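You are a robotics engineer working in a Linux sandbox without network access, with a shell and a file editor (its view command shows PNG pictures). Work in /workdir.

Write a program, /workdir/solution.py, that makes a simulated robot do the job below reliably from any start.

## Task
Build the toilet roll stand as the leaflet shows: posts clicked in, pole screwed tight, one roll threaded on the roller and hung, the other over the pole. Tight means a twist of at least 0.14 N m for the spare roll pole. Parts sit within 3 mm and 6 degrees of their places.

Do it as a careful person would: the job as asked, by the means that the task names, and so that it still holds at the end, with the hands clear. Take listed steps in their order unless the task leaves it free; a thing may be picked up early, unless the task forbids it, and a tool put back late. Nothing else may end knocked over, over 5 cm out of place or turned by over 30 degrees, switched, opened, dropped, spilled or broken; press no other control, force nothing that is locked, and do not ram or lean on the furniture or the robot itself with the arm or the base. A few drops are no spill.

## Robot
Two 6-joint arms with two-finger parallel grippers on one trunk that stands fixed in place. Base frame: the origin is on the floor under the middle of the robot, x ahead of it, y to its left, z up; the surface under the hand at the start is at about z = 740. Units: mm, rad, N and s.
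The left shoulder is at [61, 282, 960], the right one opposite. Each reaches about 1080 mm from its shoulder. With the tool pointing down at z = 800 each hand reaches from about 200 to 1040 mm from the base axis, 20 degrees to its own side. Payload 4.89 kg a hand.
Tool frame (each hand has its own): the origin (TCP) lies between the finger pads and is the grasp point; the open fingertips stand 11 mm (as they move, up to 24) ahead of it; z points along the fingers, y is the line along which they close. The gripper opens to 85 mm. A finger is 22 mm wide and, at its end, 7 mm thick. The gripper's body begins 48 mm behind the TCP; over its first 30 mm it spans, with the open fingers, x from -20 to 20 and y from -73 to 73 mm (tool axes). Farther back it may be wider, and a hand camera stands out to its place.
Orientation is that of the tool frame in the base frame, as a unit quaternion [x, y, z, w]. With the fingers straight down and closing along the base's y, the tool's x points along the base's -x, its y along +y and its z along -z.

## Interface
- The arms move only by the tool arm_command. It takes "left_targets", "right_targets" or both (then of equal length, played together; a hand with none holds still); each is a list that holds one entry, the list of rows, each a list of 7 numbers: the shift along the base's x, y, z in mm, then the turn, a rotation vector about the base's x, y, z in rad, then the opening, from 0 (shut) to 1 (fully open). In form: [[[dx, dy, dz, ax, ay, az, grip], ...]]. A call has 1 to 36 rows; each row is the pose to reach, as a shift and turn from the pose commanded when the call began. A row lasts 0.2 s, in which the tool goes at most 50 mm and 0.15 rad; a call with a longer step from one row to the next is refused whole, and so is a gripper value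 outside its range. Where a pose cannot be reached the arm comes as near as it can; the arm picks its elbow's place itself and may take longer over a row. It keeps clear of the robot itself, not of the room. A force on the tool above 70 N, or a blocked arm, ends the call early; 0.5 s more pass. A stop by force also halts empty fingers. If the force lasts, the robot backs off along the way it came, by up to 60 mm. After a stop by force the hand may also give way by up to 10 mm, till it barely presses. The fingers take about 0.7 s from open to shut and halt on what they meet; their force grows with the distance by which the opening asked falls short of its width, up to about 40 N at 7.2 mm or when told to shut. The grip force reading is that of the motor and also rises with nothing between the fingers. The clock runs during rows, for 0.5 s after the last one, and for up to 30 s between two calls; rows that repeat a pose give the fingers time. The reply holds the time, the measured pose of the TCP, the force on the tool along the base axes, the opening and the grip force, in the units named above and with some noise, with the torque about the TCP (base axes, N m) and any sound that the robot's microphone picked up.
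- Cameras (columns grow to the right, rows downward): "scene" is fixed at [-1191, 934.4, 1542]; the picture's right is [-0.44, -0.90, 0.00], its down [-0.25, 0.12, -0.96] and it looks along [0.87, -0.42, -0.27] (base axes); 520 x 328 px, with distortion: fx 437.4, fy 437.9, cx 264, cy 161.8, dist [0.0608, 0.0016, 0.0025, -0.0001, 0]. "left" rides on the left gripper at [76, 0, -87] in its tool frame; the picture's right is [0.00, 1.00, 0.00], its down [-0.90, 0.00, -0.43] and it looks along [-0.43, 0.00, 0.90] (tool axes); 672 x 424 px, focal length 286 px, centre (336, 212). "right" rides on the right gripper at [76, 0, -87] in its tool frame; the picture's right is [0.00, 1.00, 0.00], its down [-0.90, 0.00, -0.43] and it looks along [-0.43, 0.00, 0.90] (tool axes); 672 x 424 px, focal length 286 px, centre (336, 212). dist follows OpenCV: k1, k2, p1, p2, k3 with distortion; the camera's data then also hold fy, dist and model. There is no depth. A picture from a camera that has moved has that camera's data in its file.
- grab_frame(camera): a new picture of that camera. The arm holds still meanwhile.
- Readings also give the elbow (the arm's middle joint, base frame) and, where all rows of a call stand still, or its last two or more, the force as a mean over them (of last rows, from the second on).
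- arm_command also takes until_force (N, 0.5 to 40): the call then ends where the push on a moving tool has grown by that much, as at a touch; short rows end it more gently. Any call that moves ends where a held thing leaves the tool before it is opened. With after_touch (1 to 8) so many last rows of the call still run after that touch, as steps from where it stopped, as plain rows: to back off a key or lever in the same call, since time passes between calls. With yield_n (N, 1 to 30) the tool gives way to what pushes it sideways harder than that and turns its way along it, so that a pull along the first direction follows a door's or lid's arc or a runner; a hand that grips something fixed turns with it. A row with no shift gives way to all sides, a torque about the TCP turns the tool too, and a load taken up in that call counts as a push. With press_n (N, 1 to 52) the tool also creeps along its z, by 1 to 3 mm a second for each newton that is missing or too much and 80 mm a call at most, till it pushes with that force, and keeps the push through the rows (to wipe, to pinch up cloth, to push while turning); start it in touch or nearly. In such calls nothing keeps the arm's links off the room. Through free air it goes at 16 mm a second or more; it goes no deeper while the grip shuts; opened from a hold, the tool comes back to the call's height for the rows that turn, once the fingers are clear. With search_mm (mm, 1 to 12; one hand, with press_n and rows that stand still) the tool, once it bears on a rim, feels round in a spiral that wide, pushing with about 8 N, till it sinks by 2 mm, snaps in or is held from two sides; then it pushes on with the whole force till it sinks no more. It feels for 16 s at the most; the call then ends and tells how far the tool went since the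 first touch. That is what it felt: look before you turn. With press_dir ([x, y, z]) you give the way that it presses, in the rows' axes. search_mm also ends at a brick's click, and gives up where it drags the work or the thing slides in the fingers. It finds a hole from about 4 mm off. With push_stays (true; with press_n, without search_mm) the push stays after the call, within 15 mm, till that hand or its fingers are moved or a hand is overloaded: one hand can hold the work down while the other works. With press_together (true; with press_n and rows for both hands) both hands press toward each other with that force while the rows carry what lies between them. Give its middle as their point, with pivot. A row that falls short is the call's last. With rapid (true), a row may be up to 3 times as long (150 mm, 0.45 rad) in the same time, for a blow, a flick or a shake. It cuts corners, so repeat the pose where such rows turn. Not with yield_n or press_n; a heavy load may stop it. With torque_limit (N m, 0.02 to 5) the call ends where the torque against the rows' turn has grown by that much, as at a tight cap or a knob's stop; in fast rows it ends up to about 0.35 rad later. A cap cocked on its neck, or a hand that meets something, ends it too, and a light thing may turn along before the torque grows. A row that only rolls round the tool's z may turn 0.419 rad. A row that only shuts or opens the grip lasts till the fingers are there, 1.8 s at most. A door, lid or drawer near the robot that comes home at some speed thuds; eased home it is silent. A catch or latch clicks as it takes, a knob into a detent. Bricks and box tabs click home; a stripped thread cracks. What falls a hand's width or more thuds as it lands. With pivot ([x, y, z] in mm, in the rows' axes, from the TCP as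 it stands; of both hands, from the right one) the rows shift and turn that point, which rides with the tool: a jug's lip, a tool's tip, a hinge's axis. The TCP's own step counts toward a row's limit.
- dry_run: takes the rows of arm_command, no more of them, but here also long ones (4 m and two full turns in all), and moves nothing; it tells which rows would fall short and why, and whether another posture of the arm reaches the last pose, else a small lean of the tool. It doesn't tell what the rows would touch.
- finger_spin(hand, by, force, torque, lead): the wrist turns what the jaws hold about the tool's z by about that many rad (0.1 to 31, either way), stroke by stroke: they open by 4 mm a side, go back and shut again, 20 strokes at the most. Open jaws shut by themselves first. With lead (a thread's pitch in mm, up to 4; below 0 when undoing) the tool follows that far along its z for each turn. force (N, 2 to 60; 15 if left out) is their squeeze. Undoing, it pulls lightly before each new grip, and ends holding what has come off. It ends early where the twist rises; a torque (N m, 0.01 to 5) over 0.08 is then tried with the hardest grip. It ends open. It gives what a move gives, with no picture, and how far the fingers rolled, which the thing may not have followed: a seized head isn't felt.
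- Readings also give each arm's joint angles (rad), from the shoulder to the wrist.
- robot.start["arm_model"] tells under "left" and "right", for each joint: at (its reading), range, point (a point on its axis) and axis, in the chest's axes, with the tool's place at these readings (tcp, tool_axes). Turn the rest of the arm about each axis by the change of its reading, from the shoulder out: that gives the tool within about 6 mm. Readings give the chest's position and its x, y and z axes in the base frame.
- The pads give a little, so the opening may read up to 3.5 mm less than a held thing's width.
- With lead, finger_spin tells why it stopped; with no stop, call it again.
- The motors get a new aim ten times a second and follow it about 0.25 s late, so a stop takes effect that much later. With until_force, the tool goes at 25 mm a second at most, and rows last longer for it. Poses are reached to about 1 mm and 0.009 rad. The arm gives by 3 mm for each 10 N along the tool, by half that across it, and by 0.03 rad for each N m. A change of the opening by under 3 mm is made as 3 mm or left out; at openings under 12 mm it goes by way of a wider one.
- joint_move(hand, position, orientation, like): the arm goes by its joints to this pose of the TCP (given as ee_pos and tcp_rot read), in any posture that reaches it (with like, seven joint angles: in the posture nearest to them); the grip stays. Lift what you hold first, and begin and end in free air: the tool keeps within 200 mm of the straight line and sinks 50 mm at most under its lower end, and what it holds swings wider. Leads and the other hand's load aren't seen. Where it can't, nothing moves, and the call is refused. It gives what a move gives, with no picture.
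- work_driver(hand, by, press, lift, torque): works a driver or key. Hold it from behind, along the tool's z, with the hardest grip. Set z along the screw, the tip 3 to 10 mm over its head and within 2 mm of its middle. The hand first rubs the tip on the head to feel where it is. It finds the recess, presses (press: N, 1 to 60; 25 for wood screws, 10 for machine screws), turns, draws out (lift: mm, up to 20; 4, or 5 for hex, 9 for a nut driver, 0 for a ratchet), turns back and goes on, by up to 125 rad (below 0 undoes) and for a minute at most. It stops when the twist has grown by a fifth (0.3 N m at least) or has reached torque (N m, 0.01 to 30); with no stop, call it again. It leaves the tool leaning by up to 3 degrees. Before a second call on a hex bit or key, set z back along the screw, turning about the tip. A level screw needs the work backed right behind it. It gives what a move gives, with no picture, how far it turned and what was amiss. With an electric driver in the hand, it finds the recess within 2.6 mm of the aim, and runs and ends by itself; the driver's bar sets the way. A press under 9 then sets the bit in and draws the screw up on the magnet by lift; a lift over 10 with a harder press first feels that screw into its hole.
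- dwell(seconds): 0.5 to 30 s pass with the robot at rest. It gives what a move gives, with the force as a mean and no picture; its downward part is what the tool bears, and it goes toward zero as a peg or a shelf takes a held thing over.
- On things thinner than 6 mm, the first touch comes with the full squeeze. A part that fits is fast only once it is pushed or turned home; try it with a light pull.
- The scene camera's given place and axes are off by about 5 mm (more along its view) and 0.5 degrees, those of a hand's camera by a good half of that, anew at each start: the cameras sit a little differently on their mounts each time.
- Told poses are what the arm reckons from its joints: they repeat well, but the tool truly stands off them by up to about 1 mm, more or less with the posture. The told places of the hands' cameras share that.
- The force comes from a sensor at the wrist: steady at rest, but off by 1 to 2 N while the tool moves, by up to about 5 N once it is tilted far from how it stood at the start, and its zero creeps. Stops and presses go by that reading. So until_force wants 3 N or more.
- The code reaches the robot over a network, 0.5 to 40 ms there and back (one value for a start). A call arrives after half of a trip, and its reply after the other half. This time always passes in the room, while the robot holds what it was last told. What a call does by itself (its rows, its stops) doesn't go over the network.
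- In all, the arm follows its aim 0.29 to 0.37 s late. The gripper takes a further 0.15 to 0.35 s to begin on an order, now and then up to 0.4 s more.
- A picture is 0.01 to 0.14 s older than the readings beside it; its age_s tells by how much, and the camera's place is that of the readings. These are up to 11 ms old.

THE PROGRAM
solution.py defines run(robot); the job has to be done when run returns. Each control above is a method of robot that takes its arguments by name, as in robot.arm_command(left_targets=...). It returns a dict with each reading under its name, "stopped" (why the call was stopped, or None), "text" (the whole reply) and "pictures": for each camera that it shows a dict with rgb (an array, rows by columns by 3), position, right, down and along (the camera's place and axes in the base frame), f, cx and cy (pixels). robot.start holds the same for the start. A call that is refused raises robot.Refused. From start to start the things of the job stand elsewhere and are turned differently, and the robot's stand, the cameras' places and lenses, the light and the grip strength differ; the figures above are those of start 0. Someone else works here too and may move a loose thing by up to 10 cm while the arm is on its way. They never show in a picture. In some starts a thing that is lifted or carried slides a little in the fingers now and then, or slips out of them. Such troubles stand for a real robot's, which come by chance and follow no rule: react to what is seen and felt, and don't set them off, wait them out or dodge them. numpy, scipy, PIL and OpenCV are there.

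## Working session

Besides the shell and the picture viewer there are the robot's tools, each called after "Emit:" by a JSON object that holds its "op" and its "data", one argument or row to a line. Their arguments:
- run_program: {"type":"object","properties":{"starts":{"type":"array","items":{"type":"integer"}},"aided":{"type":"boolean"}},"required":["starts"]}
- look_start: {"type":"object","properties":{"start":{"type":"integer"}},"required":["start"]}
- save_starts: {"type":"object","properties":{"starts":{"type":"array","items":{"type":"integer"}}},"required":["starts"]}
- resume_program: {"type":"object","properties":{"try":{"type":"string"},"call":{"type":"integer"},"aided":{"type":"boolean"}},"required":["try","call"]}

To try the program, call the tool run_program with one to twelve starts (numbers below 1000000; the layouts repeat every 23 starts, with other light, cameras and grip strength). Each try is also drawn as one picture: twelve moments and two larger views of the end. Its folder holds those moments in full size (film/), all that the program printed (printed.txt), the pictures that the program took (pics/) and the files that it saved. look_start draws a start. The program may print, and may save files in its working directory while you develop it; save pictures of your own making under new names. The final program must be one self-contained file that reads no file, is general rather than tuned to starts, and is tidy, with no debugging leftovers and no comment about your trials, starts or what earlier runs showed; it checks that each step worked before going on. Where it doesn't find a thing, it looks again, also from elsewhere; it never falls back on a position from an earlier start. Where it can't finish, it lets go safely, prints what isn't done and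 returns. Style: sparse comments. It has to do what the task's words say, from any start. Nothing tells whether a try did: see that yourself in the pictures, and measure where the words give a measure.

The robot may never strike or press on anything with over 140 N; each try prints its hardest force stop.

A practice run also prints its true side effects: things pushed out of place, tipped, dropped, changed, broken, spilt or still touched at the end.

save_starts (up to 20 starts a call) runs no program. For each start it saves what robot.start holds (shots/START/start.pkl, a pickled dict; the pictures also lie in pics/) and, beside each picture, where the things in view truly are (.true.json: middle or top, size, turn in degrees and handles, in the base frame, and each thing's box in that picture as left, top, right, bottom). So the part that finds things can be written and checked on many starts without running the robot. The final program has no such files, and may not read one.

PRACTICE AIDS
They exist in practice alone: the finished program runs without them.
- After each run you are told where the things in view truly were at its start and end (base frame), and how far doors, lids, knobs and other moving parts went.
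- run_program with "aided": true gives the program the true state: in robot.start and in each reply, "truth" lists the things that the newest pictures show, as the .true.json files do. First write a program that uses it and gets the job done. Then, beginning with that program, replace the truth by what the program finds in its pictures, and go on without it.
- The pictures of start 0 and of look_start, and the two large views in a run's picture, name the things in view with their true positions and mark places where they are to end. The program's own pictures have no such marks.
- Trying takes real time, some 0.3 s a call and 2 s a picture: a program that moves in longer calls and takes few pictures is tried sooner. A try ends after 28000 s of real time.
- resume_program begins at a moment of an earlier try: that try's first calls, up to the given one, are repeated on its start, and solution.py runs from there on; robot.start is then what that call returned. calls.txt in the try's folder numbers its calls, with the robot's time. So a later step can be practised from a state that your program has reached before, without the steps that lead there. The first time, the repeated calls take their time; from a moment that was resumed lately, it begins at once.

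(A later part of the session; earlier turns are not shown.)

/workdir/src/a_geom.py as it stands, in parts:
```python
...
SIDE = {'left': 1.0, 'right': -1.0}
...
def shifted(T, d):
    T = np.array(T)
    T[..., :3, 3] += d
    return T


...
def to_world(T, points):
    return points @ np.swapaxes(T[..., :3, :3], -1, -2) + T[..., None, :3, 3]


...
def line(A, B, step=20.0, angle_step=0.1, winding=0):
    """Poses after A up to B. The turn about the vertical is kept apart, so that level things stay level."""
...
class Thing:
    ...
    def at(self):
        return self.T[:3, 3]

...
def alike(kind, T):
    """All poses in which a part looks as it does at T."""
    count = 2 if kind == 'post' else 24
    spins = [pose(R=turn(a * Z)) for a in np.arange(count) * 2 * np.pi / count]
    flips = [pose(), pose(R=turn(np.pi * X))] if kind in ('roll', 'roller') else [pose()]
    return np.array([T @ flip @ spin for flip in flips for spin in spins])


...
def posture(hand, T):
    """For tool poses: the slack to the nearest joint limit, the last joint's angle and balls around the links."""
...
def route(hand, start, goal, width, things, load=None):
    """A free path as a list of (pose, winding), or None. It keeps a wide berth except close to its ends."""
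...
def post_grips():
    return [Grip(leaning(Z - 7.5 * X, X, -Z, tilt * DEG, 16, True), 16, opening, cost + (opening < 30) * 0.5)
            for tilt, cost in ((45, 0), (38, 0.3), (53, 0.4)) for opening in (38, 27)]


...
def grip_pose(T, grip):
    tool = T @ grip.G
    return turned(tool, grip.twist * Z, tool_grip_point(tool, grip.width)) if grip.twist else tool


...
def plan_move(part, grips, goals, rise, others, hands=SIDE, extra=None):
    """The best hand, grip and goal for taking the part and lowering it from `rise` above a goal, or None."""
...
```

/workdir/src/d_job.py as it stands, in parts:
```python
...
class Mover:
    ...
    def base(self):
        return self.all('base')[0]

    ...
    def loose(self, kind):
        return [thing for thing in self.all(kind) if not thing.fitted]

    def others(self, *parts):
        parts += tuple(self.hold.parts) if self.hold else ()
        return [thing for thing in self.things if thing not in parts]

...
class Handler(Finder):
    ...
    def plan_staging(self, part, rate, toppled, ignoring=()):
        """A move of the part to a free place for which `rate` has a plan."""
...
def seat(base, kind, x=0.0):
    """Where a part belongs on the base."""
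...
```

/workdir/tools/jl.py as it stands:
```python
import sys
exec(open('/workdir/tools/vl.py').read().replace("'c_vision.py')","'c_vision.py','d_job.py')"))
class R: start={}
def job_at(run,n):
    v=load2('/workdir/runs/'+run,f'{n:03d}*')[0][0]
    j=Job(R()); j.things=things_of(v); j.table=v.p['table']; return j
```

Emit:
{"op": "run_program", "data": {
  "starts": [80,81,82,83,84,85,86,87],
  "aided": true
}}

```text
start 80: the program ran to its end; ended at 1952 s after 1191 calls; force stops 0; side effects: stand post on the floor; picture: runs/029_start80/film.png
truly, at the start (base frame, mm): stand base middle [675.0, -95.0, 759.0], turned -98.0 degrees; post rosette middle [768.0, 219.0, 748.0], turned 180.0 degrees; post rosette middle [632.0, 155.0, 748.0], turned 51.0 degrees; stand roller middle [749.0, -625.0, 751.0], turned 69.0 degrees; fresh toilet roll middle [774.0, -394.0, 791.0], turned -70.0 degrees; fresh toilet roll middle [882.0, -207.0, 791.0], turned -67.0 degrees; cradle post middle [816.0, 11.0, 751.0], turned 84.0 degrees; cradle post middle [925.0, 52.0, 751.0], turned 18.0 degrees; spare roll pole middle [880.0, 110.0, 837.0], turned -90.0 degrees
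truly, at the end (base frame, mm): stand base middle [675.0, -95.0, 759.0], turned -98.0 degrees; post rosette middle [694.0, 42.0, 768.0], turned 81.0 degrees; post rosette middle [675.0, -94.0, 768.0], turned 110.0 degrees; stand roller middle [749.0, -625.0, 751.0], turned 69.0 degrees; fresh toilet roll middle [774.0, -394.0, 791.0], turned -70.0 degrees; fresh toilet roll middle [882.0, -207.0, 791.0], turned -67.0 degrees; cradle post middle [694.0, 42.0, 813.0], turned -97.0 degrees; cradle post middle [742.0, -226.0, 12.0], turned 20.0 degrees; spare roll pole middle [880.0, 110.0, 837.0], turned -90.0 degrees
169 the fingers missed the rosette
211 the rosette slipped out of the fingers
249 the rosette slipped out of the fingers
476 the post slipped out of the fingers
639 a post is nowhere to be seen
794 a post is nowhere to be seen
958 a post is nowhere to be seen
1119 a post is nowhere to be seen
1285 a post is nowhere to be seen
1445 a post is nowhere to be seen
1607 a post is nowhere to be seen
1770 a post is nowhere to be seen
1943 a post is nowhere to be seen
Not done: a post and all that follows, as a post is nowhere to be seen.
 ros 0.4 ros 1.0 post 0.4/1 post ? pole ? rlr ? hung ? spare ?

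start 81: the program ran to its end; ended at 1259 s after 626 calls; force stops 0; side effects: none; picture: runs/029_start81/film.png
truly, at the start (base frame, mm): stand base middle [834.0, -138.0, 759.0], turned -8.0 degrees; post rosette middle [640.0, 239.0, 748.0], turned -50.0 degrees; post rosette middle [850.0, 143.0, 748.0], turned 180.0 degrees; stand roller middle [615.0, -328.0, 751.0], turned 123.0 degrees; fresh toilet roll middle [760.0, -330.0, 791.0], turned -114.0 degrees; fresh toilet roll middle [938.0, -374.0, 791.0], turned -147.0 degrees; cradle post middle [748.0, 298.0, 751.0], turned 173.0 degrees; cradle post middle [709.0, 38.0, 751.0], turned -48.0 degrees; spare roll pole middle [880.0, 260.0, 837.0], turned -90.0 degrees
truly, at the end (base frame, mm): stand base middle [794.0, -134.0, 759.0], turned -8.0 degrees; post rosette middle [658.0, -115.0, 768.0], turned -58.0 degrees; post rosette middle [793.0, -134.0, 768.0], turned 97.0 degrees; stand roller middle [787.0, -523.0, 785.0], turned 174.0 degrees; fresh toilet roll middle [796.0, -523.0, 794.0], turned -95.0 degrees; fresh toilet roll middle [705.0, 87.0, 791.0], turned -87.0 degrees; cradle post middle [658.0, -113.0, 813.0], turned -9.0 degrees; cradle post middle [792.0, -133.0, 813.0], turned 171.0 degrees; spare roll pole middle [893.0, -148.0, 837.0], turned -141.0 degrees
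261 the post slipped out of the fingers
423 the post slipped out of the fingers
780 the roller slipped out of the fingers
880 there is no way to take the roller
926 there is no way to take the roller
970 there is no way to take the roller
1015 there is no way to take the roller
1061 there is no way to take the roller
1107 there is no way to take the roller
1151 there is no way to take the roller
1196 there is no way to take the roller
1241 there is no way to take the roller
Not done: the hung roll and all that follows, as there is no way to take the roller.
 ros 1.3 ros 1.0 post 1.0/-1 post 0.7/-1 pole 0.6 rlr ? hung ? spare ?

start 82: the program ran to its end; ended at 1438 s after 672 calls; force stops 0; side effects: none; picture: runs/029_start82/film.png
truly, at the start (base frame, mm): stand base middle [708.0, -56.0, 759.0], turned 92.0 degrees; post rosette middle [686.0, 362.0, 748.0], turned 134.0 degrees; post rosette middle [794.0, 213.0, 748.0], turned 4.0 degrees; stand roller middle [735.0, -386.0, 751.0], turned -71.0 degrees; fresh toilet roll middle [891.0, -268.0, 791.0], turned -119.0 degrees; fresh toilet roll middle [986.0, -541.0, 791.0], turned 172.0 degrees; cradle post middle [1044.0, 204.0, 751.0], turned -110.0 degrees; cradle post middle [840.0, -61.0, 751.0], turned 70.0 degrees; spare roll pole middle [880.0, 160.0, 837.0], turned -90.0 degrees
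truly, at the end (base frame, mm): stand base middle [708.0, -57.0, 759.0], turned 92.0 degrees; post rosette middle [708.0, -58.0, 768.0], turned -134.0 degrees; post rosette middle [712.0, -194.0, 768.0], turned -99.0 degrees; stand roller middle [876.0, -307.0, 785.0], turned -179.0 degrees; fresh toilet roll middle [885.0, -308.0, 794.0], turned 91.0 degrees; fresh toilet roll middle [765.0, -616.0, 791.0], turned 172.0 degrees; cradle post middle [708.0, -59.0, 813.0], turned 92.0 degrees; cradle post middle [712.0, -194.0, 813.0], turned -88.0 degrees; spare roll pole middle [705.0, 43.0, 837.0], turned 4.0 degrees
254 the post slipped out of the fingers
513 the post did not click
570 the pole slipped out of the fingers
874 the roller slipped out of the fingers
976 there is no way to take the roller
1029 there is no way to take the roller
1083 there is no way to take the roller
1141 there is no way to take the roller
1198 there is no way to take the roller
1251 there is no way to take the roller
1304 there is no way to take the roller
1361 there is no way to take the roller
1418 there is no way to take the roller
Not done: the hung roll and all that follows, as there is no way to take the roller.
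 ros 0.9 ros 1.0 post 0.9/0 post 0.1/0 pole 0.1 rlr ? hung ? spare ?

start 83: the program ran to its end; ended at 536 s after 280 calls; force stops 0; side effects: none; picture: runs/029_start83/film.png
truly, at the start (base frame, mm): stand base middle [897.0, -114.0, 759.0], turned -90.0 degrees; post rosette middle [892.0, 404.0, 748.0], turned -89.0 degrees; post rosette middle [861.0, 273.0, 748.0], turned -119.0 degrees; stand roller middle [771.0, -217.0, 751.0], turned -107.0 degrees; fresh toilet roll middle [874.0, -378.0, 791.0], turned -79.0 degrees; fresh toilet roll middle [1128.0, -450.0, 791.0], turned 152.0 degrees; cradle post middle [761.0, 317.0, 751.0], turned -45.0 degrees; cradle post middle [819.0, 125.0, 751.0], turned 150.0 degrees; spare roll pole middle [980.0, 160.0, 837.0], turned -90.0 degrees
truly, at the end (base frame, mm): stand base middle [897.0, -114.0, 759.0], turned -90.0 degrees; post rosette middle [897.0, -112.0, 768.0], turned -167.0 degrees; post rosette middle [898.0, 22.0, 768.0], turned 166.0 degrees; stand roller middle [771.0, -217.0, 751.0], turned -107.0 degrees; fresh toilet roll middle [874.0, -378.0, 791.0], turned -79.0 degrees; fresh toilet roll middle [1128.0, -450.0, 791.0], turned 152.0 degrees; cradle post middle [761.0, 317.0, 751.0], turned -45.0 degrees; cradle post middle [862.0, 71.0, 765.0], turned 175.0 degrees; spare roll pole middle [980.0, 160.0, 837.0], turned -90.0 degrees
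180 the rosette slipped out of the fingers
277 the post slipped out of the fingers
325 the post did not click
347 the post did not click
370 the post did not click
392 the post did not click
415 the post did not click
437 the post did not click
460 the post did not click
483 the post did not click
505 the post did not click
528 the post did not click
Not done: clicking a post in and all that follows, as the post did not click.
 ros 1.0 ros 0.0 post ? post ? pole ? rlr ? hung ? spare ?

start 84: the program ran to its end; ended at 2135 s after 1166 calls; force stops 0; side effects: none; picture: runs/029_start84/film.png
truly, at the start (base frame, mm): stand base middle [774.0, -27.0, 759.0], turned 1.0 degrees; post rosette middle [1003.0, 235.0, 748.0], turned -131.0 degrees; post rosette middle [794.0, 255.0, 748.0], turned -121.0 degrees; stand roller middle [696.0, -229.0, 751.0], turned 88.0 degrees; fresh toilet roll middle [886.0, -206.0, 791.0], turned -70.0 degrees; fresh toilet roll middle [1019.0, -368.0, 791.0], turned 75.0 degrees; cradle post middle [680.0, 300.0, 751.0], turned 1.0 degrees; cradle post middle [655.0, 119.0, 751.0], turned -11.0 degrees; spare roll pole middle [880.0, 160.0, 837.0], turned -90.0 degrees
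truly, at the end (base frame, mm): stand base middle [739.0, -26.0, 759.0], turned 2.0 degrees; post rosette middle [601.0, -30.0, 768.0], turned 65.0 degrees; post rosette middle [737.0, -26.0, 768.0], turned -119.0 degrees; fresh toilet roll middle [842.0, -238.0, 794.0], turned 90.0 degrees; fresh toilet roll middle [1019.0, -368.0, 791.0], turned 75.0 degrees; cradle post middle [737.0, -26.0, 813.0], turned -177.0 degrees; cradle post middle [601.0, -31.0, 813.0], turned -178.0 degrees; spare roll pole middle [839.0, -22.0, 837.0], turned -158.0 degrees
243 the post slipped out of the fingers
329 the post slipped out of the fingers
518 the pole slipped out of the fingers
665 the pole slipped out of the fingers
1068 the roller slipped out of the fingers
1261 a roller is nowhere to be seen
1532 there is no way to take the roller
1709 there is no way to take the roller
1867 there is no way to take the roller
1920 there is no way to take the roller
1971 there is no way to take the roller
2023 there is no way to take the roller
2072 there is no way to take the roller
2122 there is no way to take the roller
Not done: the hung roll and all that follows, as there is no way to take the roller.
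 ros 1.0 ros 0.1 post 0.1/-0 post 0.1/1 pole 0.4 rlr ? hung ? spare ?

start 85: the program ran to its end; ended at 1352 s after 675 calls; force stops 0; side effects: none; picture: runs/029_start85/film.png
truly, at the start (base frame, mm): stand base middle [836.0, -116.0, 759.0], turned -100.0 degrees; post rosette middle [642.0, 147.0, 748.0], turned 77.0 degrees; post rosette middle [646.0, 32.0, 748.0], turned 18.0 degrees; stand roller middle [655.0, -185.0, 751.0], turned 65.0 degrees; fresh toilet roll middle [936.0, -404.0, 791.0], turned 94.0 degrees; fresh toilet roll middle [886.0, -549.0, 791.0], turned -84.0 degrees; cradle post middle [767.0, 354.0, 751.0], turned -173.0 degrees; cradle post middle [753.0, 245.0, 751.0], turned 85.0 degrees; spare roll pole middle [880.0, 160.0, 837.0], turned -90.0 degrees
truly, at the end (base frame, mm): stand base middle [835.0, -116.0, 759.0], turned -100.0 degrees; post rosette middle [858.0, 20.0, 768.0], turned 6.0 degrees; post rosette middle [835.0, -115.0, 768.0], turned -82.0 degrees; stand roller middle [848.0, -48.0, 850.0], turned -100.0 degrees; fresh toilet roll middle [819.0, -214.0, 811.0], turned -179.0 degrees; fresh toilet roll middle [848.0, -46.0, 841.0], turned -10.0 degrees; cradle post middle [836.0, -114.0, 813.0], turned 82.0 degrees; cradle post middle [859.0, 20.0, 813.0], turned -101.0 degrees; spare roll pole middle [819.0, -214.0, 837.0], turned -142.0 degrees
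223 the post slipped out of the fingers
376 the post slipped out of the fingers
484 the post slipped out of the fingers
813 the roll slipped out of the fingers
910 the roller slipped out of the fingers
950 the roller slipped out of the fingers
1146 the roll slipped out of the fingers
The stand is built.
 ros 0.4 ros 1.0 post 0.6/-1 post 0.7/2 pole 1.1 rlr 1.5 hung 1.5 spare 1.1

start 86: the program ran to its end; ended at 1024 s after 540 calls; force stops 0; side effects: none; picture: runs/029_start86/film.png
truly, at the start (base frame, mm): stand base middle [843.0, 29.0, 759.0], turned 12.0 degrees; post rosette middle [793.0, 336.0, 748.0], turned -125.0 degrees; post rosette middle [685.0, 359.0, 748.0], turned -74.0 degrees; stand roller middle [817.0, -206.0, 751.0], turned 84.0 degrees; fresh toilet roll middle [849.0, -411.0, 791.0], turned 23.0 degrees; fresh toilet roll middle [959.0, -187.0, 791.0], turned -14.0 degrees; cradle post middle [721.0, 189.0, 751.0], turned 75.0 degrees; cradle post middle [610.0, 147.0, 751.0], turned 108.0 degrees; spare roll pole middle [880.0, 260.0, 837.0], turned -90.0 degrees
truly, at the end (base frame, mm): stand base middle [745.0, 10.0, 759.0], turned 12.0 degrees; post rosette middle [610.0, -19.0, 768.0], turned -120.0 degrees; post rosette middle [743.0, 10.0, 768.0], turned -62.0 degrees; stand roller middle [676.0, -6.0, 850.0], turned -168.0 degrees; fresh toilet roll middle [676.0, -7.0, 841.0], turned 102.0 degrees; fresh toilet roll middle [843.0, 32.0, 811.0], turned 24.0 degrees; cradle post middle [743.0, 10.0, 813.0], turned 13.0 degrees; cradle post middle [610.0, -19.0, 813.0], turned -168.0 degrees; spare roll pole middle [842.0, 31.0, 837.0], turned -76.0 degrees
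238 the post slipped out of the fingers
334 the post slipped out of the fingers
668 the roller slipped out of the fingers
869 the roll slipped out of the fingers
925 the roll slipped out of the fingers
The stand is built.
 ros 1.0 ros 0.4 post 1.0/-1 post 0.4/0 pole 0.9 rlr 1.1 hung 1.9 spare 0.5

start 87: the program ran to its end; ended at 1143 s after 571 calls; force stops 0; side effects: none; picture: runs/029_start87/film.png
truly, at the start (base frame, mm): stand base middle [903.0, -124.0, 759.0], turned -96.0 degrees; post rosette middle [719.0, -136.0, 748.0], turned 177.0 degrees; post rosette middle [748.0, 156.0, 748.0], turned 106.0 degrees; stand roller middle [774.0, -417.0, 752.0], turned 100.0 degrees; fresh toilet roll middle [649.0, -263.0, 791.0], turned -110.0 degrees; fresh toilet roll middle [919.0, -450.0, 791.0], turned 30.0 degrees; cradle post middle [971.0, 251.0, 751.0], turned -112.0 degrees; cradle post middle [710.0, -22.0, 751.0], turned -109.0 degrees; spare roll pole middle [880.0, 160.0, 837.0], turned -90.0 degrees
truly, at the end (base frame, mm): stand base middle [903.0, -124.0, 759.0], turned -96.0 degrees; post rosette middle [917.0, 13.0, 768.0], turned -114.0 degrees; post rosette middle [903.0, -122.0, 768.0], turned 9.0 degrees; stand roller middle [910.0, -56.0, 850.0], turned -96.0 degrees; fresh toilet roll middle [910.0, -54.0, 841.0], turned 174.0 degrees; fresh toilet roll middle [893.0, -223.0, 811.0], turned 64.0 degrees; cradle post middle [903.0, -122.0, 813.0], turned 84.0 degrees; cradle post middle [917.0, 13.0, 813.0], turned 84.0 degrees; spare roll pole middle [892.0, -224.0, 837.0], turned 171.0 degrees
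271 the post slipped out of the fingers
397 the post slipped out of the fingers
514 the pole slipped out of the fingers
The stand is built.
 ros 0.5 ros 0.2 post 0.5/-0 post 0.2/-0 pole 0.8 rlr 1.6 hung 0.5 spare 0.6
```

```bash
cd /workdir; for s in 80 83; do echo "-- $s"; grep -B6 -A8 "DROP post" runs/029_start$s/log.txt | tail -15 | cut -c1-150; done; echo "-- 82"; grep -B12 -A6 "did not click" runs/029_start82/log.txt | cut -c1-150; for s in 81 82 84; do echo "-- $s"; grep -A7 "DROP roller" runs/029_start$s/log.txt | cut -c1-150; done
```

```text
-- 80
 433.2 == set_post
 451.9 inspect #56 post [924.2  51.2 751.3] ax -0.10 lean False moved 0.6 err [-0.8 -0.8  0.3] yaw 18.0 tilt 96
 451.9 PICK post [924.2  51.2 751.3] left tilt 40/40 tw 30 -> [732.  202.  751.3]
 458.0    refit #57 post x1 0.60 by [0.9 0.5 0. ] err [ 0.1 -0.3  0.3] yaw 18.0 tilt 96
 458.0    refit #57 post x3 0.61 by [0.5 0.2 0. ] err [-0.3 -0.6  0.3] yaw 18.0 tilt 96
 466.0    width 16.0 for 16.0
 473.5 DROP post at [ 594.1  127.5 1013.8]
 476.1 ['heard: thud']
 476.1 SETBACK the post slipped out of the fingers
 639.4 SETBACK a post is nowhere to be seen
 793.5 SETBACK a post is nowhere to be seen
 957.9 SETBACK a post is nowhere to be seen
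1118.6 SETBACK a post is nowhere to be seen
1284.6 SETBACK a post is nowhere to be seen
1445.3 SETBACK a post is nowhere to be seen
-- 83
 232.6 == set_post
 245.2 inspect #31 post [818.6 124.9 751.3] ax -0.10 lean False moved 0.3 err [-0.4 -0.1  0.3] yaw 150.0 tilt 96
 245.2 PICK post [818.6 124.9 751.3] right tilt 51/45 tw 0 -> [898.   23.4 813. ]
 259.6    refit #32 post x1 0.68 by [ 0.8 -0.1  0. ] err [ 0.4 -0.2  0.3] yaw 150.0 tilt 96
 259.6    refit #32 post x3 0.67 by [ 0.4 -0.   0. ] err [-0.  -0.1  0.3] yaw 150.0 tilt 96
 267.1    width 16.1 for 16.0
 274.2 DROP post at [897.2  26.7 902.1]
 276.9 SETBACK the post slipped out of the fingers
 299.5    refit #34 post x2 0.34 by [-1.4 -0.9  0. ] err [ 35.6 -48.5  48. ] yaw 176.0 tilt 107 BIGERR
 299.5 == click_post
 324.9 SETBACK the post did not click
 347.1 SETBACK the post did not click
 370.0 SETBACK the post did not click
 392.3 SETBACK the post did not click
 414.7 SETBACK the post did not click
-- 82
 459.8 inspect #49 post [791.8 426.4 751.3] ax -0.10 lean False moved 5.6 err [-1.2 -0.6 -0.7] yaw -120.0 tilt 96
 459.8 PICK post [791.8 426.4 751.3] left tilt 51/45 tw 0 -> [707.4 -58.1 813. ]
 469.0    refit #50 post x1 0.63 by [-1.  0.  0.] err [-2.2 -0.6 -0.7] yaw -120.0 tilt 96
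 469.0    refit #50 post x3 0.61 by [-0.5  0.   0. ] err [-1.7 -0.6 -0.7] yaw -120.0 tilt 96
 476.5    width 15.8 for 16.0
 483.3    refit #51 base x1 0.67 by [-0.5  0.3  0. ] err [-1.2  0.1  1. ] yaw 92.0 tilt 0
 489.2    lowered post 1.7
 492.9    refit #52 post x1 0.60 by [-0.2 -2.4  0. ] err [-1.1 -2.3 -1. ] yaw 92.0 tilt 0
 492.9 == click_post
 499.6 ['left hand out of reach, approached as far as the arm can: row 1 (row 1: joint 6 at its end (1 is at the shoulder); short by 1.0 mm and 0.105 
 501.7 ['left hand out of reach, approached as far as the arm can: row 1 (row 1: joint 6 at its end (1 is at the shoulder); short by 1.0 mm and 0.105 
 502.5 ['left hand out of reach, approached as far as the arm can: row 1 (row 1: joint 6 at its end (1 is at the shoulder); short by 1.0 mm and 0.07 r
 513.4 SETBACK the post did not click
 541.3 == set_pole
 549.9 inspect #54 pole [880.1 159.3 836.5] ax 1.00 lean False moved 0.7 err [ 0.1 -0.7 -0.5] yaw -90.0 tilt 0
 549.9 PICK pole [880.1 159.3 759.5] left tilt 0/0 tw 0 -> [704.3  44.  760. ]
 556.4    refit #55 pole x1 0.52 by [-0.3 -0.1  0. ] err [-0.2 -0.9 -0.5] yaw -90.0 tilt 0
 556.4    refit #55 pole x3 0.66 by [-0.2 -0.1  0. ] err [-0.1 -0.8 -0.5] yaw -90.0 tilt 0
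 563.8    width 26.4 for 27.0
-- 81
 777.4 DROP roller at [ 787.3 -524.6  799.5]
 780.1 SETBACK the roller slipped out of the fingers
 790.2 inspect #71 roller [ 785.8 -523.3  787.2] ax 0.00 lean False moved 35.8 err [-1.2 -0.3  2.2] yaw 174.0 tilt 11
 798.3 inspect #73 roll [ 796.1 -525.2  794.5] ax 0.00 lean False moved 0.8 err [ 0.1 -2.2  0.5] yaw -95.0 tilt 90
 806.9 inspect #75 roll [ 796.2 -525.2  794.5] ax 0.00 lean False moved 0.2 err [ 0.2 -2.2  0.5] yaw -95.0 tilt 90
 812.9 inspect #77 roller [ 788.4 -524.5  787.2] ax 0.00 lean False moved 2.9 err [ 1.4 -1.5  2.2] yaw 174.0 tilt 11
 838.2 inspect #79 roll [ 937.4 -375.4  791. ] ax 1.00 lean False moved 1.0 err [-0.6 -1.4  0. ] yaw -147.0 tilt 0
 838.2 PICK roll [ 937.4 -375.4  791. ] right tilt 0/0 tw 0 -> [705.  85. 791.]
-- 82
 871.7 DROP roller at [ 876.2 -308.3  809.5]
 874.2 SETBACK the roller slipped out of the fingers
 887.8 inspect #74 roller [ 876.6 -307.2  787.2] ax 0.00 lean False moved 35.7 err [ 0.6 -0.2  2.2] yaw -179.0 tilt 11
 899.0 inspect #76 roll [ 885.2 -308.2  794.5] ax 0.00 lean False moved 0.8 err [ 0.2 -0.2  0.5] yaw 91.0 tilt 90
 910.3 inspect #78 roll [ 885.2 -308.   794.5] ax 0.00 lean False moved 0.2 err [ 0.2 -0.   0.5] yaw 91.0 tilt 90
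 916.8 inspect #80 roller [ 878.  -307.1  787.2] ax 0.00 lean False moved 1.4 err [ 2.  -0.1  2.2] yaw -179.0 tilt 11
 946.7 inspect #82 roll [ 985.3 -540.3  791. ] ax 1.00 lean False moved 0.6 err [-0.7  0.7  0. ] yaw 172.0 tilt 0
 946.7 PICK roll [ 985.3 -540.3  791. ] right tilt 22/22 tw 0 -> [ 765. -615.  791.]
-- 84
1065.8 DROP roller at [ 833.5 -239.   841.6]
1068.5 SETBACK the roller slipped out of the fingers
1135.5 ['left hand out of reach, approached as far as the arm can: row 4 (row 4: joint 6 at its end (1 is at the shoulder); short by 3.0 mm and 0.105 
1136.4 ['left hand out of reach, approached as far as the arm can: row 1 (row 1: joint 6 at its end (1 is at the shoulder); short by 18.0 mm and 0.105
1137.3 ['left hand out of reach, approached as far as the arm can: row 1 (row 1: joint 6 at its end (1 is at the shoulder); short by 18.0 mm and 0.105
1261.2 SETBACK a roller is nowhere to be seen
1486.7 inspect #174 roller [1058.9  141.2  751.5] ax 0.00 lean False moved 441.9 err [194.9 378.2 -33.5] yaw -180.0 tilt 34 BIGERR
1500.8 inspect #176 roll [ 842.3 -237.9  794.5] ax 0.00 lean False moved 0.8 err [0.3 0.1 0.5] yaw 90.0 tilt 90
```

```bash
cd /workdir && export OMP_NUM_THREADS=1 && cat > tools/t36.py <<'E'
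exec(open('/workdir/tools/jl.py').read())
st=pickle.load(open('/workdir/shots/0/start.pkl','rb'))
for h in SIDE: print(h,[ (np.round(j['range'],2)) for j in st['arm_model'][h]['joints']] if 'joints' in st['arm_model'][h] else st['arm_model'][h])
j=job_at('029_start80',57); part=min(j.loose('post'),key=lambda p:abs(p.at[0]-924))
planner=lambda part, others: plan_move(part, post_grips(), alike('post', seat(j.base.T, 'post', -2.)), 35, others)
plan=j.plan_staging(part,lambda m:planner(m,j.others(part)),True); print(plan.hand,plan.goal[:3,3],plan.cost)
A=shifted(grip_pose(part.T,plan.grip),35*Z); B=shifted(plan.goal@plan.grip.G,35*Z)
print(A[:3,2],B[:3,2],posture('left',np.array([A,B]))[:2])
load=to_world(np.linalg.inv(plan.grip.G),part.skin)
for w in (0,1,-1):
    leg=line(A,B,winding=w); s,sp,_=posture('left',leg); print(w,len(leg),s[::3].round(1),sp[::3].round(1))
for T,w in route('left',A,B,16,j.others(part),load): print(T[:3,3],T[:3,2],w)
E
python tools/t36.py; grep -h -A1 "lowered post\|wiggled" runs/02*/log.txt | grep "refit.*post" | awk '{print $6}' | sort -n | tr '\n' ' '; grep -c "joint 6" runs/02*/log.txt | grep -v ":0"
```

```text
left {'at': [-0.00471, -0.01361, 0.0, 1.70519, 1.69192, 1.5708, -0.00506], 'range': [[-2.96706, 2.96706], [-1.65806, 1.95477], [0.0, 0.0], [0.03491, 2.86234], [-1.15192, 4.76475], [-2.96706, 2.96706], [-3.05433, 3.05433]], 'point': [[60.0, 420.0, 0.0], [60.6, 282.0, 0.0], [60.6, 282.0, 0.0], [54.3, 413.0, 425.0], [443.4, 414.8, 377.7], [444.0, 287.8, 377.7], [544.0, 288.3, 277.8]], 'axis': [[0.0, 0.0, -1.0], [-0.0047, 1.0, 0.0], [0.0, 0.0, 0.0], [-0.0047, 1.0, 0.0], [0.0047, -1.0, 0.0], [1.0, 0.0047, 0.0004], [-0.0004, 0.0001, 1.0]], 'slides': [False, False, False, False, False, False, False], 'tcp': [544.1, 288.2, 135.7], 'tool_axes':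 [[-1.0, 0.0004, -0.0004], [0.0004, 1.0, -0.0001], [0.0004, -0.0001, -1.0]]}
right {'at': [0.08866, 0.18151, 0.0, 1.64497, 1.82614, 1.57097, 0.09041], 'range': [[-2.96706, 2.96706], [-1.65806, 1.95477], [0.0, 0.0], [0.03491, 2.86234], [-1.15192, 4.76475], [-2.96706, 2.96706], [-3.05433, 3.05433]], 'point': [[60.0, -420.0, 0.0], [47.8, -282.5, 0.0], [47.8, -282.5, 0.0], [135.8, -406.2, 418.0], [513.6, -372.6, 318.8], [502.3, -246.1, 318.8], [601.9, -237.3, 218.8]], 'axis': [[0.0, 0.0, 1.0], [-0.0886, 0.9961, 0.0], [0.0, 0.0, 0.0], [-0.0886, 0.9961, 0.0], [0.0886, -0.9961, 0.0], [-0.9961, -0.0886, 0.0005], [-0.0004, -0.0001, -1.0]], 'slides': [False, False, False, False, False, False, False], 'tcp': [601.8, -237.3, 76.8], 'tool_axes': [[-1.0, 0.0018, 0.0004], [0.0018, 1.0, -0.0001], [-0.0004, -0.0001, -1.0]]}
left [731.99 201.99 751.3 ] 6.380372854671454
[ 0.43  0.48 -0.77] [ 0.32 -0.56 -0.77] (array([0.29, 0.51]), array([-1.18,  1.04]))
0 19 [0.5 0.6 0.7 0.7 0.7 0.6 0.5] [-1.  -0.7 -0.3 -0.   0.3  0.6  1. ]
1 45 [ 0.2 -0.2 -0.2 -0.2 -0.2 -0.2 -0.2 -0.2 -0.2 -0.2  0.5  0.5  0.5  0.5  0.5] [-1.3 -1.7 -2.  -2.3 -2.6 -2.8 -3.   3.1  2.9  2.7  2.5  2.3  2.   1.6  1.3]
-1 82 [ 0.4  0.6  0.7  0.7  0.7  0.6  0.5  0.5  0.5  0.5  0.1 -0.2 -0.2 -0.2 -0.2 -0.2 -0.2  0.2  0.5  0.5  0.5  0.5  0.6  0.7  0.7  0.7  0.6  0.5] [-1.  -0.7 -0.4 -0.1  0.2  0.5  0.8  1.2  1.6  2.   2.3  2.6  2.8  3.  -3.1 -2.9 -2.7 -2.4 -2.1 -1.8 -1.4 -1.  -0.6 -0.3  0.   0.3  0.7  1. ]
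[882.4   25.75 949.97] [ 0.47  0.44 -0.77] 0
[ 577.48  131.49 1049.67] [ 0.32 -0.56 -0.77] 0
[726.91 212.01 804.54] [ 0.32 -0.56 -0.77] 0
0.47 0.50 0.50 0.51 0.52 0.53 0.54 0.55 0.55 0.56 0.57 0.58 0.59 0.60 0.60 0.61 0.61 0.61 0.62 0.63 0.63 0.63 0.64 0.64 0.64 0.64 0.64 0.64 0.64 0.65 0.65 0.65 0.65 0.66 0.66 0.66 0.66 0.67 0.67 0.67 0.70 0.70 0.70 0.70 0.70 0.70 0.71 0.71 0.72 0.72 0.74 0.75 runs/029_start82/log.txt:3
runs/029_start83/log.txt:3
runs/029_start84/log.txt:3
```

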